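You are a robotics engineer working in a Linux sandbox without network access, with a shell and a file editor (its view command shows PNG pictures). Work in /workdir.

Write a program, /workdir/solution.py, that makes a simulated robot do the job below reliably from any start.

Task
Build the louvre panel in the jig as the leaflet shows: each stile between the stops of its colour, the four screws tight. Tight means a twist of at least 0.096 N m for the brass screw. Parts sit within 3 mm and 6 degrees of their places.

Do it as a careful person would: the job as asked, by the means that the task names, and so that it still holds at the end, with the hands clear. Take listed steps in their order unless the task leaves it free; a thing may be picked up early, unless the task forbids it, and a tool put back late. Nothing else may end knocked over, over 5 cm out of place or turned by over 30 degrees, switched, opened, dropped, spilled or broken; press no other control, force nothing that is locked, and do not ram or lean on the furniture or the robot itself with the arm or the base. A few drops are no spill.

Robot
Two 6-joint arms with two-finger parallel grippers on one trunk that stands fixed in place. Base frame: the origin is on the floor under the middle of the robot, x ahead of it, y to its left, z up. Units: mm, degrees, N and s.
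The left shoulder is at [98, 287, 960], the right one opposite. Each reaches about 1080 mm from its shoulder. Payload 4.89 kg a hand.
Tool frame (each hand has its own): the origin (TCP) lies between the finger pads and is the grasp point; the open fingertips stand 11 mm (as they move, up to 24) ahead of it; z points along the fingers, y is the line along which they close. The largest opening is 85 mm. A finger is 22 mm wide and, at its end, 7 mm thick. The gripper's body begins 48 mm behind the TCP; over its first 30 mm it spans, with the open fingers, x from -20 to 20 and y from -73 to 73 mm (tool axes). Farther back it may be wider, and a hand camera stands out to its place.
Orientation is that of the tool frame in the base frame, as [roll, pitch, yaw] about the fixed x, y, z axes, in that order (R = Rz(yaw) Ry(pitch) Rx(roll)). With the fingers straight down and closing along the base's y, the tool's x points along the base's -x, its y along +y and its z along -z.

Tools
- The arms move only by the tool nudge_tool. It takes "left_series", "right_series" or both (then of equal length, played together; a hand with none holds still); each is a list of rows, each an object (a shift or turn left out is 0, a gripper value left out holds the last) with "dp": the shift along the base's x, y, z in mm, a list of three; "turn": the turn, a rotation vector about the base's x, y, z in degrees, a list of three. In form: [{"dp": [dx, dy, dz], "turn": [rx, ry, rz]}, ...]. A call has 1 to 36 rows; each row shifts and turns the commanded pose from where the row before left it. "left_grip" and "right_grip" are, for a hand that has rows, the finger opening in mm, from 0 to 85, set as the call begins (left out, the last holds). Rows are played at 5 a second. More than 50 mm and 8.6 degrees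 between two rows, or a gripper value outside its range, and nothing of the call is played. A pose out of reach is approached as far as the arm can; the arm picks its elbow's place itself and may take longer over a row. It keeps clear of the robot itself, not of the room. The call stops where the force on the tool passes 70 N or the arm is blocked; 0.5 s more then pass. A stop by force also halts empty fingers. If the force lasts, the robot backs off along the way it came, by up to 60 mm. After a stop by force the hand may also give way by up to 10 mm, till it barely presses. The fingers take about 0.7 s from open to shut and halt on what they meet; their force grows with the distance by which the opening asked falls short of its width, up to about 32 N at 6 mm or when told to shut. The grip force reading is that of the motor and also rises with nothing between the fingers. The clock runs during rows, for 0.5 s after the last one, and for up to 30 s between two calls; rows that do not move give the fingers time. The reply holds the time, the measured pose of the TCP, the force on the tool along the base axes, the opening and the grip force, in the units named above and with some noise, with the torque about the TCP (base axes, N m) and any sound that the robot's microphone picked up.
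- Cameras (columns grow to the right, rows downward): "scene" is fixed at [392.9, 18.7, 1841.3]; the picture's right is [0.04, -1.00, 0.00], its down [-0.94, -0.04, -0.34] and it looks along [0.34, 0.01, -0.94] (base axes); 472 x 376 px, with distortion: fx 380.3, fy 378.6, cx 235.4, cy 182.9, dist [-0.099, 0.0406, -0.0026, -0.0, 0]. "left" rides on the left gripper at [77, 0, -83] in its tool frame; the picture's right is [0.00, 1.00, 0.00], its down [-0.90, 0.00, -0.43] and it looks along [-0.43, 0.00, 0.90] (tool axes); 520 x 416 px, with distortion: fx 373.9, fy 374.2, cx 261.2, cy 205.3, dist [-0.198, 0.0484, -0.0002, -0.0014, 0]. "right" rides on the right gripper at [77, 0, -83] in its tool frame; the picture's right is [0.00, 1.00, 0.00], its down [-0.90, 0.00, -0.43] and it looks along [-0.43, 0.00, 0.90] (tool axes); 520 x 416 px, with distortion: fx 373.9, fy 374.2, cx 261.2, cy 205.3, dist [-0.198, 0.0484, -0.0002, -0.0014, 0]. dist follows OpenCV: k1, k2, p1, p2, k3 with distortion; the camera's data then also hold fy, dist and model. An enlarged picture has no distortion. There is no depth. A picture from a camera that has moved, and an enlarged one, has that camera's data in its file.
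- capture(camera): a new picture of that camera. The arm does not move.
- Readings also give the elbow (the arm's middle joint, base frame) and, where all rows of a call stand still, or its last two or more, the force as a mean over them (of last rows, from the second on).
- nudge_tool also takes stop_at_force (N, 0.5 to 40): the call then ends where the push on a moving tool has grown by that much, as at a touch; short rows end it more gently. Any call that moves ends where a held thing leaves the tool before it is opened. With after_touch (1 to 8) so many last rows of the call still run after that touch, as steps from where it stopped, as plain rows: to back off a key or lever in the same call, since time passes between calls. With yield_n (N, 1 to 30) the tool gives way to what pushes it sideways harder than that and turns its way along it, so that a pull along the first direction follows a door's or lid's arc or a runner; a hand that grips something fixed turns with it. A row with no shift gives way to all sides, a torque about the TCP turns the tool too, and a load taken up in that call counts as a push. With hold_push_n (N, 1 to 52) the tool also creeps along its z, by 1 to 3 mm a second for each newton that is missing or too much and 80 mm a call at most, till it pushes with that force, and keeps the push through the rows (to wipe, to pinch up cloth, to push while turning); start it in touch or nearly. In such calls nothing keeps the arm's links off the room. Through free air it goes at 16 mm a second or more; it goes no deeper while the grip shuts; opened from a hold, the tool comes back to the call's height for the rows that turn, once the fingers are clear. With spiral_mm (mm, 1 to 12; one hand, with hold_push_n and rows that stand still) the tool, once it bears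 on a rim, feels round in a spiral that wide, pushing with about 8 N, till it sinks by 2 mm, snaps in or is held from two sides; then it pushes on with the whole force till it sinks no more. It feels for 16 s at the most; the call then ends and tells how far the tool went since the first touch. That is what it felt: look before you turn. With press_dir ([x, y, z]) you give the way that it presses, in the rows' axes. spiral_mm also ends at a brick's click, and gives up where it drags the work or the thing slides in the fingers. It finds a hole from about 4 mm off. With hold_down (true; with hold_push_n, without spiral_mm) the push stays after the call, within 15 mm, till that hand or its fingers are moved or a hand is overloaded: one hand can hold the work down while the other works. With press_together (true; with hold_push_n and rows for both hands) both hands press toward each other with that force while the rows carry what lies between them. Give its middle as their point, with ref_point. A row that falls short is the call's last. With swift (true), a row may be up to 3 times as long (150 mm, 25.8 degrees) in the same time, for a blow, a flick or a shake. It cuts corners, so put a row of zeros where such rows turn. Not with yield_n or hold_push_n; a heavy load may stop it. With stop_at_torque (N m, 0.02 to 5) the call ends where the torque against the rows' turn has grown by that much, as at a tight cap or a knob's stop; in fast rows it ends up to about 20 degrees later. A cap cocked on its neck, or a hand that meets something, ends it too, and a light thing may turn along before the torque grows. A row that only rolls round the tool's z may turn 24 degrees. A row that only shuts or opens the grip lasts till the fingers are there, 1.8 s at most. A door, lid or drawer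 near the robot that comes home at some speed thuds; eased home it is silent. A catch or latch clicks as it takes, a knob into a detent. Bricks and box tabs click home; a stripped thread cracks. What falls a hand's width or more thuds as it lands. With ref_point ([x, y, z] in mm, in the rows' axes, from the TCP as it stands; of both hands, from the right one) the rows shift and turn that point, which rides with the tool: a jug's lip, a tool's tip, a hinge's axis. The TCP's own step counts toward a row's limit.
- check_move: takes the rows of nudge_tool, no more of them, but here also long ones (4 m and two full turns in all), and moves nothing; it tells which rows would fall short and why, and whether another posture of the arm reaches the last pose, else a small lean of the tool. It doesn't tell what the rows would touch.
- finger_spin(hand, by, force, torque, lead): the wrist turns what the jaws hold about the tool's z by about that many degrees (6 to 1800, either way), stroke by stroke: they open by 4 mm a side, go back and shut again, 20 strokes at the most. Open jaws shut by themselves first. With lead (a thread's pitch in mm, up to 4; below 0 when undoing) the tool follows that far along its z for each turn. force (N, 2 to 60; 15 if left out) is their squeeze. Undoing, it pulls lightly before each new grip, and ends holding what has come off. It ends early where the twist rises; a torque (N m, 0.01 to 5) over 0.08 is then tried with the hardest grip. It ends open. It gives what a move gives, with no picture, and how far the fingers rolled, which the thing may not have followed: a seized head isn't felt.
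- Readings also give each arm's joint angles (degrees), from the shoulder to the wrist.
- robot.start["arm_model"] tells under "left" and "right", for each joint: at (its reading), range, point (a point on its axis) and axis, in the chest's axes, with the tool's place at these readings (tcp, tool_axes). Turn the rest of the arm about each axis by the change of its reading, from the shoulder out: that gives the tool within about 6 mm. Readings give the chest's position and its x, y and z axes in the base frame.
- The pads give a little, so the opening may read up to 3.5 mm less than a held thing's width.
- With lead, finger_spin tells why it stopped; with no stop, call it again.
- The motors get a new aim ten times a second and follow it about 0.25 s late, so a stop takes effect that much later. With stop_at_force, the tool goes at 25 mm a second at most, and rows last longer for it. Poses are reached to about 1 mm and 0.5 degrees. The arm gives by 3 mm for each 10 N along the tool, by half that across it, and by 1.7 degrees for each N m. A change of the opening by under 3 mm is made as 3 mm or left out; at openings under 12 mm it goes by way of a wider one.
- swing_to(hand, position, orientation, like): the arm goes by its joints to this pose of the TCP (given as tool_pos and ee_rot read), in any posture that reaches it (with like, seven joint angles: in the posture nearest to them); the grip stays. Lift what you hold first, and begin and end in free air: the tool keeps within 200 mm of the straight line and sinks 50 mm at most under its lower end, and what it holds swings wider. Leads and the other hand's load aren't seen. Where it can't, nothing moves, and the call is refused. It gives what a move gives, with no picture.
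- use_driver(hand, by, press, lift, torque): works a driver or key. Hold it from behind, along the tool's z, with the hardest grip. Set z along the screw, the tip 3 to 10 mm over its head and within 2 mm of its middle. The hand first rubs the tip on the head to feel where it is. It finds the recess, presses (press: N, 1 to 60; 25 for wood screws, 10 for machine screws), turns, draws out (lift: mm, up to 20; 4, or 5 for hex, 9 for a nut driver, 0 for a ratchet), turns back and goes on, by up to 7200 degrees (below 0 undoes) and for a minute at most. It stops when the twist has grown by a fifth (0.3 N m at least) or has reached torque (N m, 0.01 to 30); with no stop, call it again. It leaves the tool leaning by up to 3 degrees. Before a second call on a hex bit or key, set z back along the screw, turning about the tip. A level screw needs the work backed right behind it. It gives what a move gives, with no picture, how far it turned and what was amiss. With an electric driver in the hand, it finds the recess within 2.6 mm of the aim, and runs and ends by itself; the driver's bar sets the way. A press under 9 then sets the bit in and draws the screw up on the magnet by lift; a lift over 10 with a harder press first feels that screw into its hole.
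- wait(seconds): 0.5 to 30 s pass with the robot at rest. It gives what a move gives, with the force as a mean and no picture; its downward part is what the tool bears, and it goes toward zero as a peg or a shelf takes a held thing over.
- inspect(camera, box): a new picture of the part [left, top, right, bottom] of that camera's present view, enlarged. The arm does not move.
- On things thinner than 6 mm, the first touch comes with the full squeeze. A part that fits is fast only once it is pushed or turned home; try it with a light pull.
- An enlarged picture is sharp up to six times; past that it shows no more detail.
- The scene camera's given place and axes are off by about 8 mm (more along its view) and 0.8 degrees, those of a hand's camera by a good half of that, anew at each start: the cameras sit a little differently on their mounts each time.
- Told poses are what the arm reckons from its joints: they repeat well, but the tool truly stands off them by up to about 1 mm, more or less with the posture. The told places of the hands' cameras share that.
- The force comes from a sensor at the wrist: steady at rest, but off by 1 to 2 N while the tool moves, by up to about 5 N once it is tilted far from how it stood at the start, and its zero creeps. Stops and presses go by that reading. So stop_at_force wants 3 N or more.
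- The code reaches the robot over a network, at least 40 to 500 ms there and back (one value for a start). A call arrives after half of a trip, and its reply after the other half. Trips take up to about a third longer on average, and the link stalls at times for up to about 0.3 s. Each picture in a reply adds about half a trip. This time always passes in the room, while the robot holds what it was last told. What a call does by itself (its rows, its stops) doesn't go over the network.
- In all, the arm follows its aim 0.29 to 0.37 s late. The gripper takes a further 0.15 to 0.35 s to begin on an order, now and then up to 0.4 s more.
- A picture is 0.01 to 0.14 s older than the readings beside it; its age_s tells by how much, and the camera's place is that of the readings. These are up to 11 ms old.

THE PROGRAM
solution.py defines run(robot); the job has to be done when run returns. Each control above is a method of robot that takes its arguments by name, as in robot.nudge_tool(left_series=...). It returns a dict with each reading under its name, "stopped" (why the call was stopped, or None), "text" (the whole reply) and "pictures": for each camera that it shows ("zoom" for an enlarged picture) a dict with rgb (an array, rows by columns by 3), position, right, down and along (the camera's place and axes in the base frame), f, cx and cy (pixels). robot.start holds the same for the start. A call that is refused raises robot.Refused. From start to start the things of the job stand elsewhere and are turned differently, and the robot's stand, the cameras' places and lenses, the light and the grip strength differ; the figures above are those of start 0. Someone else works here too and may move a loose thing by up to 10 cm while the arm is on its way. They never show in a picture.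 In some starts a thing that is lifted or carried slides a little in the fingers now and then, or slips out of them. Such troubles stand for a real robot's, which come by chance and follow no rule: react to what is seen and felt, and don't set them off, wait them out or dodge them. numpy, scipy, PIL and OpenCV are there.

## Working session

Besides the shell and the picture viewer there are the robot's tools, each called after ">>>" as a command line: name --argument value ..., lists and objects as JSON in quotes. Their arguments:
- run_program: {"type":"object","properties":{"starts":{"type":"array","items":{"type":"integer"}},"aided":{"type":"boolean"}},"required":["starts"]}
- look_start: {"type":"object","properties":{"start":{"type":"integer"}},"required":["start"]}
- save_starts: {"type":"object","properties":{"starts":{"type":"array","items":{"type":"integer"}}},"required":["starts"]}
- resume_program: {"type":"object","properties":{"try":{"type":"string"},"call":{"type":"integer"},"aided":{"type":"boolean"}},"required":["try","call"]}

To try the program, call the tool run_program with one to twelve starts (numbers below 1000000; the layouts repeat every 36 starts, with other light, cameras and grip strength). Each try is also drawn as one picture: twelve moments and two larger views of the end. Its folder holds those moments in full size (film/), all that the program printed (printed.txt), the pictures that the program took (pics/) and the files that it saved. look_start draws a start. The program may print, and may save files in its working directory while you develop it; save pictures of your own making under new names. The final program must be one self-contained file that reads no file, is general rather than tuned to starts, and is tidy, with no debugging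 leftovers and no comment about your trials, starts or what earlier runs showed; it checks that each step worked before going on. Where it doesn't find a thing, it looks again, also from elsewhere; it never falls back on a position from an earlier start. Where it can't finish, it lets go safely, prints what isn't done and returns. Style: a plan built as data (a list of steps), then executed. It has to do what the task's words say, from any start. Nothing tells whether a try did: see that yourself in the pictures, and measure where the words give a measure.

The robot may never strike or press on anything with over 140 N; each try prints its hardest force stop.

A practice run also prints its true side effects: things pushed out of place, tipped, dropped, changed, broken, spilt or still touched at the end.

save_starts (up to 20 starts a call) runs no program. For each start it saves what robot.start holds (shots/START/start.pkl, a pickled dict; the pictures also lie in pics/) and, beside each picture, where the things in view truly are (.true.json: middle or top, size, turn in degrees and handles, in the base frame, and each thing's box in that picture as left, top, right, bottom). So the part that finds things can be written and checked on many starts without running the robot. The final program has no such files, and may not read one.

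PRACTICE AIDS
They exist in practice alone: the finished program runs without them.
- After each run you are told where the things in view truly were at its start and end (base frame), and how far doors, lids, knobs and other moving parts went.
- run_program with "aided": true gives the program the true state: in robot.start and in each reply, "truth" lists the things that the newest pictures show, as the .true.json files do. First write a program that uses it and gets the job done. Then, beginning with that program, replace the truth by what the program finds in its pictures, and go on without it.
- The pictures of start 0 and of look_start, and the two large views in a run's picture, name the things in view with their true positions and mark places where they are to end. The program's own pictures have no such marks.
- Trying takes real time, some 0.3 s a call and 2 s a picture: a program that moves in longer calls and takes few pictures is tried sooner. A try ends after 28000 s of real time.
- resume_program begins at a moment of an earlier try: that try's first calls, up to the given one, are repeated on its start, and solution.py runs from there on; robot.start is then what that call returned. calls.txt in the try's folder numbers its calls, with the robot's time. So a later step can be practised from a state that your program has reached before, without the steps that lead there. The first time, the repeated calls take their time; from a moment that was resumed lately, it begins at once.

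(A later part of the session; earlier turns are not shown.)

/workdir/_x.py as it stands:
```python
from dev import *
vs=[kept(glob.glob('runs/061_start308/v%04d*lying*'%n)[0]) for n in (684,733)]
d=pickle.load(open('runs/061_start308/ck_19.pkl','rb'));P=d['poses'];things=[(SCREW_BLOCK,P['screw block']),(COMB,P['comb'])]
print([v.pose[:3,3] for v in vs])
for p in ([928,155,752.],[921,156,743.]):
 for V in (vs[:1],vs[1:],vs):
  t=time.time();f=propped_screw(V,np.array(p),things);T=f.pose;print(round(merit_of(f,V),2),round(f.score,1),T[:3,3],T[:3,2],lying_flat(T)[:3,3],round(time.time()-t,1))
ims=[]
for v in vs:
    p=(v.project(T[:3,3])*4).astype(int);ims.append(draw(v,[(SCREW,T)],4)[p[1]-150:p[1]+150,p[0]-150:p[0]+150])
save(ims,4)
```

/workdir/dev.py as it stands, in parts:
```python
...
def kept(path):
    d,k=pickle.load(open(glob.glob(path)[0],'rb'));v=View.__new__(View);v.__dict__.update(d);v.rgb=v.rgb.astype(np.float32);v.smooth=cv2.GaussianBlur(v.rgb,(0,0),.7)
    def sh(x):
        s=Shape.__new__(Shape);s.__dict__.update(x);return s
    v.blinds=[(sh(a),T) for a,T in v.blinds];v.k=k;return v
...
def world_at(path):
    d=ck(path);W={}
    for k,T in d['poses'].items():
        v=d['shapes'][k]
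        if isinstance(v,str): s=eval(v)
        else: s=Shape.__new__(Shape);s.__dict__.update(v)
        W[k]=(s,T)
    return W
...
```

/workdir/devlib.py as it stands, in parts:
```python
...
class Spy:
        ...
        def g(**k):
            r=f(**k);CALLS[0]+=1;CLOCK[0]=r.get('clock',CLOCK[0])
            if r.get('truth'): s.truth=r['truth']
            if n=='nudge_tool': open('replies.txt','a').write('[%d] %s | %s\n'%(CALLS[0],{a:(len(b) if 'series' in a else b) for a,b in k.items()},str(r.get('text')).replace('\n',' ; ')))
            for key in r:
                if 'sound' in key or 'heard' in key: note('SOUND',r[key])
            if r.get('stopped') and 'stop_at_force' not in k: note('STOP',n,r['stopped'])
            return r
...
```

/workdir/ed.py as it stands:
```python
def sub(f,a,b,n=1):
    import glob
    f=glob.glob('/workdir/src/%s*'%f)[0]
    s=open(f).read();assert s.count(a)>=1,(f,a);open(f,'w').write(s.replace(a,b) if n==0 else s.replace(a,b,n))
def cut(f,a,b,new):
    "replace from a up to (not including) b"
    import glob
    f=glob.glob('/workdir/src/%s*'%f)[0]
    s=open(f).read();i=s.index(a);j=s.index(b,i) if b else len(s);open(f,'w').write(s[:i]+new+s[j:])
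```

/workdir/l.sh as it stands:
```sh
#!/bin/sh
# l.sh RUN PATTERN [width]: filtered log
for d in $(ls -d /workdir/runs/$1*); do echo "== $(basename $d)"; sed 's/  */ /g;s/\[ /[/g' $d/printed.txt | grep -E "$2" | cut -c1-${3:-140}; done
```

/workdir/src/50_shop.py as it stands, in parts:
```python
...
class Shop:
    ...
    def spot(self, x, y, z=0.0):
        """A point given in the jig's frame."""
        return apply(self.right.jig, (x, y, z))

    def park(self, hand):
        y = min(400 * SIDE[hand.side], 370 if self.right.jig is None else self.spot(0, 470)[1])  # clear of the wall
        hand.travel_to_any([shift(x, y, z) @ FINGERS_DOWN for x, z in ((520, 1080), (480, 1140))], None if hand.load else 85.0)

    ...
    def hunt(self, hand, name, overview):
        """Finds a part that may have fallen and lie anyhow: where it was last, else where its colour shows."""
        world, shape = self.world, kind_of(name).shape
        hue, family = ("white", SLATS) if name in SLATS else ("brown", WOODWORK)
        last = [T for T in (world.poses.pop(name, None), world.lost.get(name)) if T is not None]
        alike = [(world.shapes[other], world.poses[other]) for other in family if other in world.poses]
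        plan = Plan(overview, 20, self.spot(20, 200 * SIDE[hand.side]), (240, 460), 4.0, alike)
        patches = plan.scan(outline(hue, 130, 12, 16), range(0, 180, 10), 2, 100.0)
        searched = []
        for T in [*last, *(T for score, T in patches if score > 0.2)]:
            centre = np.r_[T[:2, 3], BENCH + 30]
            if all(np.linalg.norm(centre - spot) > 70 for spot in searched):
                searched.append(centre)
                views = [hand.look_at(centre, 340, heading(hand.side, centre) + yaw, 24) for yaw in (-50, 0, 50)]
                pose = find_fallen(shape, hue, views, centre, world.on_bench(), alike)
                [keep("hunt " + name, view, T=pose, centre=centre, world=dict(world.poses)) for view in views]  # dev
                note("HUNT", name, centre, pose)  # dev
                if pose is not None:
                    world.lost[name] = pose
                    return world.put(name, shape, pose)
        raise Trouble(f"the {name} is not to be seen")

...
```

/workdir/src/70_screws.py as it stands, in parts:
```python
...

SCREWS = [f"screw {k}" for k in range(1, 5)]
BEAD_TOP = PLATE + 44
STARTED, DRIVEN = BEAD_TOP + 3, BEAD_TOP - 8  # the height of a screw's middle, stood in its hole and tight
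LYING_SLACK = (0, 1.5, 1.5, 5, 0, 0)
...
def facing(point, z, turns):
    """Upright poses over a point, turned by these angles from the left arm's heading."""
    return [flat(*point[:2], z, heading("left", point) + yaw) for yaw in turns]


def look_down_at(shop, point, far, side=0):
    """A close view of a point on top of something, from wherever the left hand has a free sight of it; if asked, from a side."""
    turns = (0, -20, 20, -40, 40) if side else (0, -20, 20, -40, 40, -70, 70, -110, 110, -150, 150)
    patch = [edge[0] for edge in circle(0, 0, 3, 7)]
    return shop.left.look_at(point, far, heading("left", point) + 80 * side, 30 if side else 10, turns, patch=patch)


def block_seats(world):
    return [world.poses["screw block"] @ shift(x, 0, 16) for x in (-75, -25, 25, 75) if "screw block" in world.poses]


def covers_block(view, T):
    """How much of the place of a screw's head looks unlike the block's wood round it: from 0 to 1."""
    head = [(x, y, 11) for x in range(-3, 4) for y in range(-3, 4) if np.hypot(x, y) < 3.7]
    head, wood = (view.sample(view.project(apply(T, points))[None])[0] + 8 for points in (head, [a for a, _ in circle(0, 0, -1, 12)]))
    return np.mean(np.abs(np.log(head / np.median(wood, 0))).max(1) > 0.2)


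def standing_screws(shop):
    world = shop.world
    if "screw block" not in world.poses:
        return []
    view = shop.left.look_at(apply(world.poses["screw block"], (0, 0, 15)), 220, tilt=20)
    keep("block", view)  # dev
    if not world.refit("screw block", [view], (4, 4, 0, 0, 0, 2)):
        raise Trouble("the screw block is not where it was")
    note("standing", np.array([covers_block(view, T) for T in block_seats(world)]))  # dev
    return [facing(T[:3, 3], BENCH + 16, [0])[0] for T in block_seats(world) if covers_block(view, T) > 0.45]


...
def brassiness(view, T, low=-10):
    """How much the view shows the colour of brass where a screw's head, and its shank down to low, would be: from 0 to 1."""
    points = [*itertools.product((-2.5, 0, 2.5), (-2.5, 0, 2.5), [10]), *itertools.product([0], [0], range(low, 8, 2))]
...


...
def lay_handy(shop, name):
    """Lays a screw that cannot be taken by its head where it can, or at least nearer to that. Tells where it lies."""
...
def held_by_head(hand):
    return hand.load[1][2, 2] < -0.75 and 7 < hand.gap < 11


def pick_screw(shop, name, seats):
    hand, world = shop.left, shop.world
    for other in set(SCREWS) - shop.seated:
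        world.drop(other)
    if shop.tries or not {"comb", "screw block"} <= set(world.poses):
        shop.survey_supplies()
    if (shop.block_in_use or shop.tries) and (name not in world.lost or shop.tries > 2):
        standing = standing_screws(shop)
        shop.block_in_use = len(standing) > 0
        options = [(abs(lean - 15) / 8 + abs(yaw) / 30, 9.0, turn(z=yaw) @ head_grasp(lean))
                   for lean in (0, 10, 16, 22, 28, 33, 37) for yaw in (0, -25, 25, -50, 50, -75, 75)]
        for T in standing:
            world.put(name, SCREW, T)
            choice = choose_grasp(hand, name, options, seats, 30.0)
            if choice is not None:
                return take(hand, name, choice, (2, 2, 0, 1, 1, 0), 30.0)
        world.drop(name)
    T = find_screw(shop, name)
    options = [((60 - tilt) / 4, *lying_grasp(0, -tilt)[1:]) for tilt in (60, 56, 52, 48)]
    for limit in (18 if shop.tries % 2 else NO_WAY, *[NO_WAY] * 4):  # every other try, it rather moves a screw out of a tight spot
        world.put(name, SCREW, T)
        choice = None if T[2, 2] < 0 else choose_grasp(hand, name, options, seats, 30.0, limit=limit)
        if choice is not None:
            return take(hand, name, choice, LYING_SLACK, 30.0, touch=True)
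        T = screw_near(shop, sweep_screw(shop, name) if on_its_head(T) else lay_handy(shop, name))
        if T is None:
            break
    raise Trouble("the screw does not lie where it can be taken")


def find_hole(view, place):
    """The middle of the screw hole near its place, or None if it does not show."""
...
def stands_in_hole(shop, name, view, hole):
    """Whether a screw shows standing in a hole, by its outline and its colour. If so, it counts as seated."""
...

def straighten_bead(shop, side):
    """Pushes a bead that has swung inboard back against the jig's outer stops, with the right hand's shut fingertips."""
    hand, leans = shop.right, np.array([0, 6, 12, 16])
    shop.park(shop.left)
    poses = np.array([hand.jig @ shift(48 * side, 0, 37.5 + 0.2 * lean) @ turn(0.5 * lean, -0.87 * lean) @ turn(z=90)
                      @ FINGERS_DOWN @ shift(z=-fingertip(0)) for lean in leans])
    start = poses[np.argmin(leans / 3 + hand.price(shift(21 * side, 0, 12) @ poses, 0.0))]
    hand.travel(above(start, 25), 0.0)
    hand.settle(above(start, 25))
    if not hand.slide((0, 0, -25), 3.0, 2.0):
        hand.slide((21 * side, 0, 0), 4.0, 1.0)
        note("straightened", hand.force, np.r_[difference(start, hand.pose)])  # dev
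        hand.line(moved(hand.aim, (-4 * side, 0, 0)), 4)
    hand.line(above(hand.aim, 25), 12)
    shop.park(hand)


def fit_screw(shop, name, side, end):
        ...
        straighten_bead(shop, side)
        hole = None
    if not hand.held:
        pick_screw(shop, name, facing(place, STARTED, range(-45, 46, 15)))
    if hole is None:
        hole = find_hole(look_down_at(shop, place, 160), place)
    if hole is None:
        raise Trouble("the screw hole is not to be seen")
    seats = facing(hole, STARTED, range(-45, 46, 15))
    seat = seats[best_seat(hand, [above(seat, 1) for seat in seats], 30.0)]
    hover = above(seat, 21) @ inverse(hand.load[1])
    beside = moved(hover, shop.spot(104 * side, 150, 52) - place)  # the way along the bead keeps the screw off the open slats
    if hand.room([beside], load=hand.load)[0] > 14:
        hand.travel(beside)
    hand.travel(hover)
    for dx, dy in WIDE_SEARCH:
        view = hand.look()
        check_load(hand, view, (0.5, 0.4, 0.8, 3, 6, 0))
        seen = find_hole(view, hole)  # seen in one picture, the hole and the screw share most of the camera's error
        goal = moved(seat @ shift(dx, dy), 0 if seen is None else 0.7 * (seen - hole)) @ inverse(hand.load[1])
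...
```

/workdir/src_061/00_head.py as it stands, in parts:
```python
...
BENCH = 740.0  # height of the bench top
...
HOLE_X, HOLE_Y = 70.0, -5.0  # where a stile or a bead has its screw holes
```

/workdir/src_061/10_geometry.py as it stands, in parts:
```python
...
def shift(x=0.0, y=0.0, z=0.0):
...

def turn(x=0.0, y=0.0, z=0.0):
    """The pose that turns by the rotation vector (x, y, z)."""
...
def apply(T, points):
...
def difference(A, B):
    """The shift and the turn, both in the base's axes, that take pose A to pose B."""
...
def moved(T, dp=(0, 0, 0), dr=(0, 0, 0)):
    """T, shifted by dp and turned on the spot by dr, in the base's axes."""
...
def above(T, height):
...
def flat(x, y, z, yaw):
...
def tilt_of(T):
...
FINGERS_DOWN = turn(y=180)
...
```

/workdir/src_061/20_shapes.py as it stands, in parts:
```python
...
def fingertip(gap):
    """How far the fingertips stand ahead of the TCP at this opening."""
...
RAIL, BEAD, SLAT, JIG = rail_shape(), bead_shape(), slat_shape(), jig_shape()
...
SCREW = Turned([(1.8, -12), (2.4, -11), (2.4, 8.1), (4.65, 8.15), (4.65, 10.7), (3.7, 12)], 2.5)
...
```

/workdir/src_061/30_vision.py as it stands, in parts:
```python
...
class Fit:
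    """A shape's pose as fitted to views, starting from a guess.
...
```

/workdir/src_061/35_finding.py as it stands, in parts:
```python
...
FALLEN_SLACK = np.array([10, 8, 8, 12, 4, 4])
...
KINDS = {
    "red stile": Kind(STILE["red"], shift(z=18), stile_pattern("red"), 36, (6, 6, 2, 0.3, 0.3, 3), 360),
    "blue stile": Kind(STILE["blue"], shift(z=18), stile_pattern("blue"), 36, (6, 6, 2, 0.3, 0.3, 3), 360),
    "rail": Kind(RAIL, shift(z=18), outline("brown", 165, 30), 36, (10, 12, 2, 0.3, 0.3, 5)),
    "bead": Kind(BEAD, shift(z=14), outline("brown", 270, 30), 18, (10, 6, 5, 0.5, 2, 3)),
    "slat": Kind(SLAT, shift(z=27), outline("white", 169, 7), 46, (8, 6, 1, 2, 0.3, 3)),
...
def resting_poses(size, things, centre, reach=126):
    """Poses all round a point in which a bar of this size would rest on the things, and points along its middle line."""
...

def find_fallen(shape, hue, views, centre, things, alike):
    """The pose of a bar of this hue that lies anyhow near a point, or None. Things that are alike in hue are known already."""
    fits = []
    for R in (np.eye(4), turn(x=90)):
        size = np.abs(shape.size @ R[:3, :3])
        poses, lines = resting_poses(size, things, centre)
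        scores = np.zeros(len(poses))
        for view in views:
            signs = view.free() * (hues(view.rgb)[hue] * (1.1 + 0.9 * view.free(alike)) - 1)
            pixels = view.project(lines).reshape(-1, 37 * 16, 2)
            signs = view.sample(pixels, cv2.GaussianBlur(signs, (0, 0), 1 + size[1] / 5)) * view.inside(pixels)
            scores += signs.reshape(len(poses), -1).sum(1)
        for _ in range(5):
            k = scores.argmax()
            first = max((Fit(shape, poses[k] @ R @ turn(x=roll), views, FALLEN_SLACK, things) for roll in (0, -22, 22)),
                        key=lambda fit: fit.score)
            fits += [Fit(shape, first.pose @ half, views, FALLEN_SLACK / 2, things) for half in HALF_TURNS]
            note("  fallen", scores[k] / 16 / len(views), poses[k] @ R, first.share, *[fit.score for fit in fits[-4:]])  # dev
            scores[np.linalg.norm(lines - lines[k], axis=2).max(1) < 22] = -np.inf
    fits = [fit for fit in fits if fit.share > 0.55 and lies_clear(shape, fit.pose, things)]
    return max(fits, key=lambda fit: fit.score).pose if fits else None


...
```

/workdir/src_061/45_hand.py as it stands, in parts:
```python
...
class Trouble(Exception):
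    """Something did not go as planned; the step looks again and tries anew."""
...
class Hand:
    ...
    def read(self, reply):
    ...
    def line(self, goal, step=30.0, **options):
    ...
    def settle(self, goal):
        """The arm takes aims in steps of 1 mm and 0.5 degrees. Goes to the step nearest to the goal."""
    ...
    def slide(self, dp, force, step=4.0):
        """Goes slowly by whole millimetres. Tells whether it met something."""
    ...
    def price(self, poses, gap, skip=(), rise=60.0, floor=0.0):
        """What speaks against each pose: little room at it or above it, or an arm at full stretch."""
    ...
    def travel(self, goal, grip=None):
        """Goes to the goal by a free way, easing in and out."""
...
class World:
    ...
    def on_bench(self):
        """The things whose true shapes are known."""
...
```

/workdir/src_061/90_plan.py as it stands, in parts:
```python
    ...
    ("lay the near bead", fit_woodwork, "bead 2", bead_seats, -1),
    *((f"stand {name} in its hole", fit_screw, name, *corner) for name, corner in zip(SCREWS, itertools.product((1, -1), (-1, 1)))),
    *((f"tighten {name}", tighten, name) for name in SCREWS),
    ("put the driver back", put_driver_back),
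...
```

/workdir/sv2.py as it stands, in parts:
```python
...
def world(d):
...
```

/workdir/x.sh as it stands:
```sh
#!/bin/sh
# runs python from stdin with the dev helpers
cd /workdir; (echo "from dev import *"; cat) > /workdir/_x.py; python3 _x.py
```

```bash
cd /workdir && sed -n 95,231p src/30_vision.py
```

```text
        along = view.project(mids + halves) - view.project(mids - halves)
        length = np.linalg.norm(along, axis=1)
        keep &= length > 1.0
        self.points = points[keep]
        self.owners = shape.owners[shape.meets(apply(inverse(T), view.pose[:3, 3]), shape.mids, -0.15) == 1][keep] if type(shape) is Shape else None  # dev
        self.pixels, along = view.project(mids[keep]), along[keep]
        self.normals = along[:, ::-1] * [-1, 1] / length[keep, None]
        self.worth = np.sqrt(np.minimum(length[keep] / 10, 1.0))
        self.offsets = np.arange(-reach - 3, reach + 3.1, self.STEP)
        self.change = self.score = np.zeros((0, len(self.offsets)))
        if keep.any():
            self.read_profiles(along)

    def read_profiles(self, along):
        spots = (self.pixels[:, None, None] + along[:, None, None] * np.linspace(-0.45, 0.45, 7)[:, None, None]
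                 + self.normals[:, None, None] * self.offsets[:, None])
        colours = self.view.sample(spots.reshape(-1, len(self.offsets), 2))
        colours = colours.reshape(len(self.pixels), 7, -1, 3).mean(1)
        self.change = np.linalg.norm(gaussian_filter1d(colours, 1.0, axis=1, order=1), axis=2) / self.STEP
        floor = 2.0 + 0.02 * colours.mean(2)
        ridge = self.change - gaussian_filter1d(self.change, 5.0, axis=1)
        self.score = np.clip(2.2 * ridge / (self.change + floor), 0, 1)

    def predict(self, T, camera=None):
        """How far, across its edge and in pixels, each piece would lie from where it was traced."""
        local = apply(inverse(self.view.pose if camera is None else camera) @ T, self.points)
        return np.sum((self.view.pixels(local) - self.pixels) * self.normals, 1)

    def match(self, expected, width):
        """The edge nearest to each expected offset: its offset, and how much it counts."""
        c = self.change
        peaks = np.zeros_like(c)
        peaks[:, 1:-1] = (c[:, 1:-1] >= c[:, :-2]) & (c[:, 1:-1] > c[:, 2:])
        merit = peaks * self.score * np.exp(-0.5 * ((self.offsets - expected[:, None]) / width) ** 2)
        rows, k = np.arange(len(c)), np.clip(merit.argmax(1), 1, c.shape[1] - 2)
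        a, b, d = c[rows, k - 1], c[rows, k], c[rows, k + 1]
        fraction = np.clip(0.5 * (a - d) / np.minimum(a - 2 * b + d, -1e-6), -0.5, 0.5)
        strength = np.where(merit[rows, k] > 0.02, np.minimum(self.score[rows, k] / 0.5, 1.0), 0.0)
        return self.offsets[k] + fraction * self.STEP, strength * self.worth


def slopes(predict, size):
    """The Jacobian of predict at zero."""
    base = predict(np.zeros(size))
    return np.stack([(predict(d) - base) / 0.05 for d in np.eye(size) * 0.05], 1)


def best_on_grid(traces, jacobians, slack):
    """The change within the slack that lays most edge pieces on edges. Tries the three loosest ways."""
    spread = np.array([np.percentile(np.abs(column), 90) for column in np.vstack(jacobians).T]) * slack
    ways = np.argsort(-spread)[:3]
    counts = np.clip(np.ceil(spread[ways] / 1.5), 1, 14).astype(int)
    blur = max(0.8, 0.55 * (spread[ways] / counts).max())
    grid = np.zeros((np.prod(2 * counts + 1), 6), np.float32)
    grid[:, ways] = list(itertools.product(*[np.linspace(-1, 1, 2 * n + 1) for n in counts]))
    total = -0.002 * sum(len(t.points) for t in traces) * np.sum(grid ** 2, 1)
    grid *= slack
    for trace, J in zip(traces, jacobians):
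        table = gaussian_filter1d(trace.score, blur / trace.STEP, axis=1) * trace.worth[:, None]
        index = (grid @ J.T.astype(np.float32) - trace.offsets[0]) / trace.STEP + 0.5
        index = np.clip(index, 0, table.shape[1] - 1).astype(np.int32)
        total += table[np.arange(len(table)), index].sum(1)
    return grid[total.argmax()].astype(float)


class Fit:
    """A shape's pose as fitted to views, starting from a guess.

    slack says how far off the guess may be along and about the shape's own axes. support is the share
    of its edges that were found, for the loose direction that has least; score is the edges found less those
    missed; spread is the remaining doubt."""

    def __init__(self, shape, guess, views, slack, others=()):
        self.pose, self.share, self.support, self.score = guess, 0.0, 0.0, -np.inf
        slack = np.maximum(np.asarray(slack, float), 1e-3)
        self.spread = slack
        lever = np.abs([shape.low, shape.high]).max()
        play = np.linalg.norm(slack[:3]) + np.radians(slack[3:].max()) * lever
        taken = np.zeros(6)
        for stage, widths in enumerate([(2.5, 2.0, 1.5), (1.5, 1.2, 1.0), (1.0, 1.0)]):
            traces = []
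            for view in views:
                scale = view.focal[0] / np.linalg.norm(self.pose[:3, 3] - view.pose[:3, 3])
                reach = np.ceil(np.clip(play * scale, 4, 60)) if stage == 0 else 4
                traces.append(Trace(view, shape, self.pose, others, reach))
            traces = [t for t in traces if len(t.points)]
            if sum(len(t.points) for t in traces) < 6:
                return
            jacobians = [slopes(lambda d, t=t: t.predict(nudged(self.pose, d)), 6) for t in traces]
            J = np.vstack(jacobians)
            d = best_on_grid(traces, jacobians, slack) if stage == 0 else np.zeros(6)
            for width in widths:
                matches = [t.match(j @ d, width) for t, j in zip(traces, jacobians)]
                found, strength = (np.concatenate(part) for part in zip(*matches))
                for _ in range(3):
                    weights = strength / (1 + ((found - J @ d) / (0.6 * width)) ** 2) ** 2
                    normal = J.T @ (J * weights[:, None]) + np.diag(slack ** -2)
                    d = np.linalg.solve(normal, J.T @ (weights * found) - taken / slack ** 2)
            self.pose, taken = nudged(self.pose, d), taken + d
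        worth = np.concatenate([t.worth for t in traces])
        hits = strength * (np.abs(found - J @ d) < 1.2)
        telling = J ** 2 * slack ** 2
        loose = worth @ telling > 4.0
        self.share, self.score = hits.sum() / worth.sum(), 2 * hits.sum() - worth.sum()
        self.support = min([self.share, *((hits @ telling)[loose] / (worth @ telling)[loose])])
        self.spread = np.sqrt(np.diag(np.linalg.inv(normal)))


def calibrate(views, jig):
    """A camera's mount and the jig's pose, from views of the jig and of the fingers in front of it."""
    slack = np.array([6, 6, 12, 0.8, 0.8, 0.8, 20, 20, 0.1, 0.03, 0.03, 3])
    corners = list(itertools.product((-100, 100), (-140, 140), (20,)))
    seen = [inverse(v.pose) @ Fit(JIG, jig, [v], (14, 14, 4, 0.7, 0.7, 1.0)).pose for v in views]

    def misfit(x):
        gaps = [apply(nudged(v.told, x[:6]) @ T, corners) - apply(nudged(jig, x[6:]), corners)
                for v, T in zip(views, seen)]
        return np.r_[np.ravel(gaps), x / slack]

    x = least_squares(misfit, np.zeros(12), loss="soft_l1").x
    for width in (3.0, 2.0, 1.2, 1.2):
        rows = []
        for view in views:
            view.pose, T = nudged(view.told, x[:6]), nudged(jig, x[6:])
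            for shape, pose, share in ((JIG, T, 1.0), (*view.blinds[0], 0.0)):
                trace = Trace(view, shape, pose, (), 7)
                J = slopes(lambda d: trace.predict(nudged(pose, d[6:] * share), nudged(view.pose, d[:6])), 12)
                rows.append((J, *trace.match(np.zeros(len(J)), width)))
        J, found, strength = (np.concatenate(part) for part in zip(*rows))
        d = np.zeros(12)
        for _ in range(4):
            weights = 4 * strength / (1 + ((found - J @ d) / (0.6 * width)) ** 2) ** 2
            d = np.linalg.solve(J.T @ (J * weights[:, None]) + np.diag(slack ** -2), J.T @ (weights * found) - x / slack ** 2)
        x = x + d
    T = nudged(jig, x[6:])
    quality = np.mean((np.abs(found - J @ d) < 1) & (strength > 0))
    return nudged(np.eye(4), x[:6]), flat(*T[:2, 3], PLATE, yaw_of(T)), quality
```

```bash
cd /workdir && grep -n "def kept" -A14 dev.py; grep -n "def ck" -A8 dev.py; ./l.sh 061_start307 'HUNT' 200; ./x.sh <<'E'
import builtins
note=lambda *a:None
import dev; dev.note=note
for calls,T0 in (('0316',None),('0345',None),('0374',None),('0407',None),('0436',None)):
    fs=sorted(glob.glob('runs/061_start307/v%s_hunt*'%calls))
    vs=[kept(f) for f in fs]
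    print(type(vs[0]), len(vs[0]))
    break
E
```

```text
78:def kept(path):
79-    d,k=pickle.load(open(glob.glob(path)[0],'rb'));v=View.__new__(View);v.__dict__.update(d);v.rgb=v.rgb.astype(np.float32);v.smooth=cv2.GaussianBlur(v.rgb,(0,0),.7)
80-    def sh(x):
81-        s=Shape.__new__(Shape);s.__dict__.update(x);return s
82-    v.blinds=[(sh(a),T) for a,T in v.blinds];v.k=k;return v
83-def note(*a): print(*a)
84-def keep(*a,**k): pass
85-def pic(path):
86-    path=glob.glob(path)[0];j=json.load(open(path[:-4]+'.json'));j['rgb']=np.array(Image.open(path).convert('RGB'));return j
87-def ck(path): return pickle.load(open(glob.glob(path)[0],'rb'))
88-def world_at(path):
89-    d=ck(path);W={}
90-    for k,T in d['poses'].items():
91-        v=d['shapes'][k]
92-        if isinstance(v,str): s=eval(v)
87:def ck(path): return pickle.load(open(glob.glob(path)[0],'rb'))
88-def world_at(path):
89-    d=ck(path);W={}
90-    for k,T in d['poses'].items():
91-        v=d['shapes'][k]
92-        if isinstance(v,str): s=eval(v)
93-        else: s=Shape.__new__(Shape);s.__dict__.update(v)
94-        W[k]=(s,T)
95-    return W
== 061_start307
[316 638] HUNT slat 2 [773.51 272.12 770. ] <[635.4 300.1 740.7] r[-95.7 -3.6 -89.7]>
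[345 697] HUNT slat 2 [773.13 272.43 770. ] <[635.5 269.4 741.7] r[-94.3 -1.5 -89.9]>
[374 754] HUNT slat 2 [773.25 272.36 770. ] <[774.1 277.5 767.2] r[-165.6 -0.2 -8. ]>
[407 816] HUNT slat 2 [772.96 272.87 770. ] <[772.5 267.4 769. ] r[-17.4 0.2 -8. ]>
[436 872] HUNT slat 2 [773.05 272.65 770. ] <[773.9 277.5 768.1] r[-165.5 0.1 -8. ]>
[481 962] HUNT slat 3 [790.39 367.69 770. ] <[930.9 382.7 743.8] r[91. -0.1 177.7]>
[519 1040] HUNT slat 3 [931.15 383.14 770. ] <[932.3 369.1 744. ] r[-89.6 0.4 0.8]>
[556 1110] HUNT slat 3 [932.19 368.73 770. ] <[932.2 368.8 743.9] r[-89.3 0.3 0.8]>
[593 1180] HUNT slat 3 [932.22 368.8 770. ] <[932.3 368.9 743.5] r[90.7 0.3 0.9]>
[630 1249] HUNT slat 3 [932.22 368.82 770. ] <[932.3 368.9 743.7] r[90.9 0.4 0.8]>
[661 1304] HUNT slat 4 [772.62 239.12 770. ] <[841.7 219. 773.8] r[80. 11.2 117.5]>Traceback (most recent call last):
  File "/workdir/_x.py", line 8, in <module>
    print(type(vs[0]), len(vs[0]))
                       ~~~^^^^^^^
TypeError: object of type 'View' has no len()
```

```bash
cd /workdir && ./x.sh <<'E'
import dev; dev.note=lambda *a:None
W=world_at('runs/061_start307/ck_08.pkl')
for calls in ('0316','0345','0374','0407','0436'):
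    fs=sorted(glob.glob('runs/061_start307/v%s_hunt*'%calls))
    vs=[kept(f) for f in fs]
    k=vs[0].k
    things=[(W[n][0] if n in W else SLAT,T) for n,T in k['world'].items() if n not in('bench','leaflet','wall','tools')]
    T=flat(*k['centre'][:2],767,172)
    f=Fit(SLAT,T,vs,KINDS['slat'].slack,things); g=Fit(SLAT,T,vs,FALLEN_SLACK/2,things)
    h=Fit(SLAT,k['T'],vs,FALLEN_SLACK/4,things)
    print(calls,'hint %.2f %.2f %.1f'%(f.share,f.support,f.score),f.pose[:3,3],tilt_of(f.pose),'| loose %.2f %.1f'%(g.share,g.score),tilt_of(g.pose),'| found %.2f %.2f %.1f'%(h.share,h.support,h.score))
E
```

```text
0316 hint 0.96 0.80 172.7 [773.05 272.7  767.96] 0.49109576878602745 | loose 0.96 172.7 0.4879524187918667 | found 0.60 0.17 31.1
0345 hint 0.96 0.78 173.4 [773.28 272.63 767.33] 0.36558672687749777 | loose 0.96 173.3 0.3724345654045549 | found 0.65 0.24 51.7
0374 hint 0.96 0.76 140.7 [773.37 272.66 766.92] 0.533883095076307 | loose 0.96 141.1 0.5903323131855881 | found 0.80 0.44 111.2
0407 hint 0.96 0.80 171.2 [773.22 272.74 767.56] 0.1319621229525516 | loose 0.96 171.2 0.16808242907523596 | found 0.79 0.48 110.7
0436 hint 0.96 0.83 173.0 [773.36 272.68 767.1 ] 0.5892410562136096 | loose 0.96 173.0 0.6256139746275574 | found 0.81 0.46 115.5
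```

```bash
cd /workdir && python3 - <<'E'
from ed import *
sub('35','''def find_fallen(shape, hue, views, centre, things, alike):
    """The pose of a bar of this hue that lies anyhow near a point, or None. Things that are alike in hue are known already."""
    fits = []
''','''def find_fallen(shape, hue, views, guess, front, things, alike):
    """The pose of a bar of this hue that lies as guessed or anyhow near there, behind the bench's front edge; else None.

    Things that are alike in hue are known already."""
    fits = [Fit(shape, guess, views, FALLEN_SLACK / 2, things)]
''')
sub('35','''        poses, lines = resting_poses(size, things, centre)
        scores = np.zeros(len(poses))
''','''        poses, lines = resting_poses(size, things, guess[:3, 3])
        scores = np.where(poses[:, 0, 3] > front, 0, -np.inf)
''')
sub('50','''pose = find_fallen(shape, hue, views, centre, world.on_bench(), alike)''','''pose = find_fallen(shape, hue, views, T, self.spot(-170, 0)[0], world.on_bench(), alike)''')
E
grep -n "find_fallen" -r src *.py | grep -v "^_" | grep -v solution; ./x.sh <<'E'
import dev; dev.note=lambda *a:None
W=world_at('runs/061_start307/ck_08.pkl')
for calls in ('0316','0374'):
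    fs=sorted(glob.glob('runs/061_start307/v%s_hunt*'%calls))
    vs=[kept(f) for f in fs]
    k=vs[0].k
    things=[(W[n][0] if n in W else SLAT,T) for n,T in k['world'].items() if n not in('bench','leaflet','wall','tools')]
    alike=[(SLAT,T) for n,T in k['world'].items() if 'slat' in n]
    for z in (767,830):
        T=flat(*k['centre'][:2],z,172)
        t=time.time();p=find_fallen(SLAT,'white',vs,T,658,things,alike);print(calls,z,None if p is None else (p[:3,3],tilt_of(p)),time.time()-t)
E
```

```text
src/35_finding.py:222:def find_fallen(shape, hue, views, guess, front, things, alike):
src/50_shop.py:139:                pose = find_fallen(shape, hue, views, T, self.spot(-170, 0)[0], world.on_bench(), alike)
0316 767 (array([773.1 , 272.7 , 768.08]), np.float64(0.4879524187918667)) 4.03616738319397
0316 830 (array([772.59, 267.67, 769.02]), np.float64(163.6789990099458)) 3.934659004211426
0374 767 (array([773.36, 272.64, 766.9 ]), np.float64(0.5903323131855881)) 4.001214981079102
0374 830 (array([774.12, 277.52, 767.21]), np.float64(165.55055831945302)) 4.0616230964660645
```

```bash
cd /workdir && ./l.sh 061_start310 'TROUBLE|FAILED|standing|straightened|hole|STANDS|SUNK|DONE 1[4-9]|DONE 2' 200 | head -90; cat tst_screws.py
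```

```text
== 061_start310
[96 166] DONE 2 clear the jig tries 0 cpu 17.04
[567 1048] DONE 14 lay the near bead tries 0 cpu 37.07
[571 1058] hole 1.00 0.23 [-0.17 0.24 -0. ]
[574 1064] standing [0.71 0.69 1. 1. ]
[588 1084] hole 1.00 0.40 [1.34 -1. 0. ]
[595 1094] STANDS screw 1 1.00 0.97 [0.35 -0.45 0.21] 0.23
[596 1095] DONE 15 stand screw 1 in its hole tries 0 cpu 38.57
[599 1102] hole 1.00 0.49 [-5.78 0.17 -0. ]
[606 1122] straightened [-1. -1.8 -0.5] [15.66 0.14 1.13 -0.1 0.1 -0.23]
[612 1136] standing [0.02 0.58 1. 1. ]
[626 1158] hole 1.00 0.22 [-5.97 0.15 -0. ]
[630 1166] hole 1.00 0.31 [1.51 -0.28 0. ]
[638 1177] STANDS screw 2 0.98 0.92 [1.78 0.44 0.76] 0.53
[639 1179] DONE 16 stand screw 2 in its hole tries 0 cpu 42.39
[642 1184] hole 1.00 0.25 [-0.28 0.91 -0. ]
[645 1189] standing [0.02 0.2 1. 1. ]
[657 1209] hole 1.00 0.28 [0.09 -1.51 -0. ]
[664 1218] STANDS screw 3 0.63 0.93 [0.4 -0.24 0.08] 0.25
[665 1220] DONE 17 stand screw 3 in its hole tries 0 cpu 43.51
[668 1224] hole 1.00 0.39 [2.12 -1.02 0. ]
[671 1228] standing [0.04 0.2 0.67 1. ]
stand screw 4 in its hole: the screw 4 does not show where it was
[676 1233] TROUBLE stand screw 4 in its hole the screw 4 does not show where it was None None
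[682 1242] STANDS screw 4 0.23 0.00 [-0.31 0.85 -0.02] 0.30
[682 1242] hole 1.00 0.40 [2.04 -1.21 0. ]
[694 1261] standing [0.04 0.2 0.49 1. ]
stand screw 4 in its hole: the screw 4 does not show where it was
[699 1267] TROUBLE stand screw 4 in its hole the screw 4 does not show where it was None None
[705 1275] STANDS screw 4 0.07 0.00 [-0.38 0.96 -0.03] 0.33
[705 1275] hole 1.00 0.40 [2.09 -1.03 0. ]
[717 1294] standing [0.02 0.2 0.47 1. ]
stand screw 4 in its hole: the screw 4 does not show where it was
[722 1299] TROUBLE stand screw 4 in its hole the screw 4 does not show where it was None None
[728 1307] STANDS screw 4 0.27 0.00 [-0.92 0.7 -0.05] 0.35
[728 1307] hole 1.00 0.41 [2.26 -1.13 0. ]
[735 1328] straightened [0.9 -1.4 -1.4] [-16.74 0.23 0.53 -0.1 0. -0.03]
[750 1351] standing [0.02 0.2 0.64 1. ]
stand screw 4 in its hole: the screw 4 does not show where it was
[755 1357] TROUBLE stand screw 4 in its hole the screw 4 does not show where it was None None
[761 1365] STANDS screw 4 0.37 0.00 [1.02 0.23 0.03] 0.33
[761 1365] hole 1.00 0.26 [-0.12 -1.23 -0. ]
[773 1384] standing [0.04 0.2 0.6 1. ]
stand screw 4 in its hole: the screw 4 does not show where it was
[778 1390] TROUBLE stand screw 4 in its hole the screw 4 does not show where it was None None
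[784 1399] STANDS screw 4 0.32 0.00 [0.51 0.57 -0. ] 0.22
[784 1399] hole 1.00 0.25 [-0.3 -0.85 -0. ]
[796 1417] standing [0.02 0.22 0.53 1. ]
stand screw 4 in its hole: the screw 4 does not show where it was
[801 1423] TROUBLE stand screw 4 in its hole the screw 4 does not show where it was None None
[801 1423] FAILED 18 stand screw 4 in its hole
[802 1424] DONE 18 stand screw 4 in its hole tries 5 cpu 69.40
[810 1435] TROUBLE tighten screw 1 the driver does not show where it was None None
[854 1513] SUNK screw 1 True 787.24
[868 1536] DONE 19 tighten screw 1 tries 1 cpu 78.12
[883 1567] SUNK screw 2 False 799.53
[894 1586] TROUBLE tighten screw 2 the screw has not been driven home None None
[911 1618] SUNK screw 2 False 799.23
[922 1637] TROUBLE tighten screw 2 the screw has not been driven home None None
[938 1664] SUNK screw 2 False 798.74
[949 1683] TROUBLE tighten screw 2 the screw has not been driven home None None
[965 1711] SUNK screw 2 False 798.94
[976 1730] TROUBLE tighten screw 2 the screw has not been driven home None None
[994 1760] SUNK screw 2 False 799.04
[1005 1779] TROUBLE tighten screw 2 the screw has not been driven home None None
[1021 1808] SUNK screw 2 False 799.02
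[1032 1827] TROUBLE tighten screw 2 the screw has not been driven home None None
[1032 1827] FAILED 20 tighten screw 2
import re,types,time
def shop_at(d,n):
    cks=[f for f in sorted(glob.glob(d+'/ck_*.pkl')) if ck(f)['calls']<=n]
    W=world_at(cks[-1]); w=World()
    for k,(s,T) in W.items(): w.put(k,s,T)
    return types.SimpleNamespace(world=w)
def cases(d):
    L=re.findall(r'\[(\d+) \d+\] (loose|lying|gripped|SWEEP|TROUBLE.*slipped)(.*)',open(d+'/printed.txt').read())
    for i,(n,tag,rest) in enumerate(L):
        if tag not in('loose','lying'): continue
        true=None
        for m,t,r in L[i:]:
            if t not in('loose','lying'): break
            if t=='lying' and r.strip(): true=np.array(re.search(r'\[([^\]]*)\]',r).group(1).split(),float)[1:]
        if d.endswith('151') and int(n)>743: true=np.array([845,243,752.])
        if d.endswith('153') and int(n)>679: true=np.array([684,147,752.])
        f=glob.glob(d+'/v%04d_*'%int(n))
        if f and true is not None: yield int(n),tag,f[0],true
def one(d):
    out=[]
    for n,tag,f,true in cases(d):
        v=kept(f); shop=shop_at(d,n); ray=v.pose[:3,:3]@unit([0,-.08,1]); c=v.pose[:3,3]+ray*(748-v.pose[2,3])/ray[2]
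        t=time.time()
        res=loose_screws(shop,v,c,*((220,16) if tag=='loose' else (36,4)))
        isT=lambda T:np.linalg.norm(T[:2,3]-true[:2])<12
        good=[(m,T) for m,T in res if isT(T)]; bad=[(m,T) for m,T in res if not isT(T)]
        ly=max([m for m,T in good if T[2,2]>-.5],default=0); hd=max([m for m,T in good if T[2,2]<-.5],default=0)
        out.append((d[-3:],n,tag,round(ly,2),round(hd,2),round(bad[0][0],2) if bad else 0,(*bad[0][1][:3,3].round().astype(int).tolist(),int(bad[0][1][2,2]<-.5)) if bad else None,bool(v.sees(true[None],shop.world.on_bench())[0] and np.abs(true-c)[:2].max()<(210 if tag=='loose' else 30)),round(time.time()-t,1)))
    return out
import multiprocessing as mp
with mp.get_context('fork').Pool(2) as p: A=sum(p.map(one,sorted(glob.glob('runs/053_*')+glob.glob('runs/048_*'))),[])
pickle.dump(A,open('/tmp/A.pkl','wb'))
for tag in('loose','lying'):
    B=[a for a in A if a[2]==tag]
    print(tag,len(B),'time',max(a[8] for a in B))
    print(' true lying/head',*['%s:%d %.1f/%.1f'%(a[0],a[1],a[3],a[4]) for a in sorted(B,key=lambda a:max(a[3:5])) if a[7]][:14])
    print(' head wins',*['%s:%d %.1f/%.1f'%(a[0],a[1],a[3],a[4]) for a in B if a[7] and (a[4]>a[3]-.4 or a[0]=='151' and a[1]>743)][:22])
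    print(' false',*['%s:%d %.1f%s'%(a[0],a[1],a[5],a[6]) for a in sorted(B,key=lambda a:-a[5])][:14])
```

```bash
cd /workdir && python3 - <<'E'
from ed import *
sub('70','''SCREWS = [f"screw {k}" for k in range(1, 5)]
''','''SCREWS = [f"screw {k}" for k in range(1, 5)]
CORNERS = dict(zip(SCREWS, itertools.product((1, -1), (-1, 1))))  # the signs of each hole's place in the jig
''')
sub('70','''    note("standing", np.array([covers_block(view, T) for T in block_seats(world)]))  # dev
    return [facing(T[:3, 3], BENCH + 16, [0])[0] for T in block_seats(world) if covers_block(view, T) > 0.45]
''','''    seats = [facing(T[:3, 3], BENCH + 16, [0])[0] for T in block_seats(world)]
    merits = np.array([Fit(SCREW, T, [view], (1.5, 1.5, 0, 1, 1, 0)).share + brassiness(view, T, 0) + covers_block(view, T) for T in seats])
    note("standing", merits)  # dev
    return [seats[k] for k in np.argsort(-np.minimum(merits, 1.8), kind="stable") if merits[k] > 1.3]
''')
sub('70','''    if (shop.block_in_use or shop.tries) and (name not in world.lost or shop.tries > 2):
''','''    if shop.tries % 3 == 2 if name in world.lost or not shop.block_in_use else shop.tries % 3 < 2:
''')
cut('70','def straighten_bead','    seats = facing(hole, STARTED','''def straighten_bead(shop, side, end, force):
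    """Pushes an end of a bead back against the jig's outer stops, with the right hand's shut fingertips."""
    hand = shop.right
    shop.park(shop.left)
    options = [(lean / 3 - y / 10, hand.jig @ shift(48 * side, y * end, 37.5 + 0.2 * lean) @ turn(0.5 * lean, -0.87 * lean))
               for lean in (0, 6, 12, 16) for y in (0, 18, 36)]
    costs, poses = (np.array(part) for part in zip(*options))
    poses = poses @ turn(z=90) @ FINGERS_DOWN @ shift(z=-fingertip(0))
    start = poses[np.argmin(costs + hand.price(shift(21 * side, 0, 12) @ poses, 0.0))]
    hand.travel(above(start, 25), 0.0)
    hand.settle(above(start, 25))
    if not hand.slide((0, 0, -25), 4.0, 2.0):
        hand.slide((22 * side, 0, 0), force, 1.0)
        note("straightened", force, start, hand.force, np.r_[difference(start, hand.pose)])  # dev
        hand.line(moved(hand.aim, (-4 * side, 0, 0)), 4)
    hand.line(above(hand.aim, 25), 12)
    shop.park(hand)


def line_up(shop, name):
    """The middle of a screw's hole, with or without the screw. If the bead has swung inboard there, it is pushed back first."""
    side, end = CORNERS[name]
    place = apply(shop.left.jig, (95 * side, HOLE_X * end, 44))
    for force, allowed in ((0.0, 2.2), (5.0, 2.2), (9.0, 2.6), (13.0, 3.2)):
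        if force:
            straighten_bead(shop, side, end, force)
        view = look_down_at(shop, place, 160)
        stands = not shop.left.held and stands_in_hole(shop, name, view, place)
        hole = shop.world.poses[name][:3, 3] if stands else find_hole(view, place)
        if hole is not None and side * (place[0] - hole[0]) < allowed:
            return hole
    if name not in shop.seated:
        raise Trouble("the screw hole does not show in its place")
    return place


def fit_screw(shop, name):
    hand = shop.left
    shop.park(shop.right)
    if hand.held and not held_by_head(hand):
        lay_handy(shop, name)
    hole = line_up(shop, name)
    if name in shop.seated:
        return
''')
sub('70','''    seats = facing(hole, STARTED, range(-45, 46, 15))
''','''    seats = facing(hole, STARTED, range(-45, 46, 15))
    if not hand.held:
        pick_screw(shop, name, seats)
''')
sub('90','''    *((f"stand {name} in its hole", fit_screw, name, *corner) for name, corner in zip(SCREWS, itertools.product((1, -1), (-1, 1)))),
''','''    *((f"stand {name} in its hole", fit_screw, name) for name in SCREWS),
    *((f"line up the bead at {name}", line_up, name) for name in SCREWS),
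''')
E
sed -n '/^def line_up/,$p' src/70_screws.py; cat ed.py; grep -n "CORNERS" src/*
```

```text
def line_up(shop, name):
    """The middle of a screw's hole, with or without the screw. If the bead has swung inboard there, it is pushed back first."""
    side, end = CORNERS[name]
    place = apply(shop.left.jig, (95 * side, HOLE_X * end, 44))
    for force, allowed in ((0.0, 2.2), (5.0, 2.2), (9.0, 2.6), (13.0, 3.2)):
        if force:
            straighten_bead(shop, side, end, force)
        view = look_down_at(shop, place, 160)
        stands = not shop.left.held and stands_in_hole(shop, name, view, place)
        hole = shop.world.poses[name][:3, 3] if stands else find_hole(view, place)
        if hole is not None and side * (place[0] - hole[0]) < allowed:
            return hole
    if name not in shop.seated:
        raise Trouble("the screw hole does not show in its place")
    return place


def fit_screw(shop, name):
    hand = shop.left
    shop.park(shop.right)
    if hand.held and not held_by_head(hand):
        lay_handy(shop, name)
    hole = line_up(shop, name)
    if name in shop.seated:
        return
    seats = facing(hole, STARTED, range(-45, 46, 15))
    if not hand.held:
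        pick_screw(shop, name, seats)
    seat = seats[best_seat(hand, [above(seat, 1) for seat in seats], 30.0)]
    hover = above(seat, 21) @ inverse(hand.load[1])
    beside = moved(hover, shop.spot(104 * side, 150, 52) - place)  # the way along the bead keeps the screw off the open slats
    if hand.room([beside], load=hand.load)[0] > 14:
        hand.travel(beside)
    hand.travel(hover)
    for dx, dy in WIDE_SEARCH:
        view = hand.look()
        check_load(hand, view, (0.5, 0.4, 0.8, 3, 6, 0))
        seen = find_hole(view, hole)  # seen in one picture, the hole and the screw share most of the camera's error
        goal = moved(seat @ shift(dx, dy), 0 if seen is None else 0.7 * (seen - hole)) @ inverse(hand.load[1])
        hand.settle(above(goal, 14))
        hand.slide((0, 0, -15), 3.5, 1.0)
        short = hand.pose[2, 3] - goal[2, 3]
        note("screw down", dx, dy, hand.force, np.r_[difference(goal, hand.pose)])  # dev
        if short < 3.5:
            break
        hand.line(above(hand.aim, 21 - short), 6)
    else:
        raise Trouble("the screw does not enter its hole")
    leave(hand, 30.0)
    shop.world.lost[name] = shop.world.poses.pop(name)
    view = hand.look()
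    keep("stood", view)  # dev
    if not stands_in_hole(shop, name, view, hole):
        raise Trouble("the screw does not stand in its hole")
def sub(f,a,b,n=1):
    import glob
    f=glob.glob('/workdir/src/%s*'%f)[0]
    s=open(f).read();assert s.count(a)>=1,(f,a);open(f,'w').write(s.replace(a,b) if n==0 else s.replace(a,b,n))
def cut(f,a,b,new):
    "replace from a up to (not including) b"
    import glob
    f=glob.glob('/workdir/src/%s*'%f)[0]
    s=open(f).read();i=s.index(a);j=s.index(b,i) if b else len(s);open(f,'w').write(s[:i]+new+s[j:])
src/70_screws.py:7:CORNERS = dict(zip(SCREWS, itertools.product((1, -1), (-1, 1))))  # the signs of each hole's place in the jig
src/70_screws.py:322:    side, end = CORNERS[name]
```

```bash
cd /workdir && python3 - <<'E'
from ed import *
sub('70','shop.spot(104 * side, 150, 52) - place)','shop.spot(104 * CORNERS[name][0], 150, 52) - hole)')
sub('70','''    if shop.tries % 3 == 2 if name in world.lost or not shop.block_in_use else shop.tries % 3 < 2:
''','''    if (shop.block_in_use and name not in world.lost) != (shop.tries % 3 == 2):  # every third try starts at the less likely place
''')
E
python3 - <<'E'
import re,glob,numpy as np
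rows=[]
for d in sorted(glob.glob('/workdir/runs/0[4-6]*_start*')):
    try: t=open(d+'/printed.txt').read()
    except: continue
    for m in re.finditer(r'\[(\d+) \d+\] load ([\d.]+) ([\d.]+) ([\d.]+) \[([^\]]*)\]',t):
        gap=float(m.group(2))
        if 7.8<gap<10.5:
            rows.append((d[-12:],int(m.group(1)),gap,float(m.group(3)),float(m.group(4)),np.array(m.group(5).split(),float)))
print(len(rows))
s=np.array([r[3] for r in rows]);print(np.percentile(s,[0,1,5,25,50]))
for r in sorted(rows,key=lambda r:r[3])[:8]: print(r)
print()
for r in sorted(rows,key=lambda r:-np.linalg.norm(r[5][3:]))[:10]: print(r)
E
```

```text
290
[0.5    0.6178 0.69   0.92   0.97  ]
('061_start300', 910, 8.6, 0.5, 0.3, array([ 0.02, -0.04,  0.14, -0.89,  0.02,  0.  ]))
('061_start300', 903, 8.6, 0.55, 0.37, array([-0.01,  0.06, -0.22,  1.11,  0.08, -0.  ]))
('061_start300', 696, 8.6, 0.6, 0.4, array([ -0.57,  -3.57,  -1.3 , -15.96,   1.53,  -0.26]))
('061_start300', 858, 8.6, 0.62, 0.31, array([-0.01,  0.05, -0.11,  0.89,  0.3 , -0.01]))
('061_start300', 917, 8.6, 0.62, 0.4, array([ 0.03, -0.01,  0.22, -0.32,  0.02, -0.  ]))
('061_start300', 791, 8.6, 0.63, 0.36, array([0.01, 0.  , 0.01, 0.27, 0.01, 0.  ]))
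('061_start300', 882, 8.6, 0.63, 0.37, array([ 0.01,  0.04, -0.03,  0.67,  0.07, -0.  ]))
('061_start300', 822, 8.6, 0.65, 0.4, array([ 0.01, -0.02,  0.04, -0.35,  0.06, -0.  ]))

('061_start300', 689, 8.6, 0.73, 0.67, array([ -0.68,  -2.95,  -1.39, -16.45,   5.32,  -0.21]))
('061_start300', 674, 8.6, 0.95, 0.88, array([ -0.6 ,  -2.68,   0.4 , -16.51,   4.63,  -0.09]))
('061_start300', 633, 8.6, 0.91, 0.79, array([ 0.59,  2.88, -0.55, 16.67, -3.38,  0.03]))
('057_start206', 759, 9.0, 0.95, 0.84, array([-2.53,  1.53,  1.68,  8.79, 14.31, -0.51]))
('057_start206', 753, 9.0, 0.87, 0.73, array([  2.85,  -1.28,  -1.25,  -7.08, -15.02,   0.18]))
('061_start300', 922, 8.6, 0.69, 0.41, array([  4.17,  -0.95,  -0.54,  -4.15, -15.88,   0.18]))
('061_start300', 696, 8.6, 0.6, 0.4, array([ -0.57,  -3.57,  -1.3 , -15.96,   1.53,  -0.26]))
('053_start157', 698, 8.8, 0.75, 0.47, array([ -0.53,  -2.75,   1.14, -15.04,   3.43,  -0.23]))
('061_start300', 684, 8.6, 0.78, 0.53, array([ 0.58,  3.07, -0.28, 15.23, -2.29, -0.17]))
('053_start157', 688, 8.8, 0.88, 0.79, array([ 0.43,  2.97, -0.75, 14.69, -1.74, -0.09]))
```

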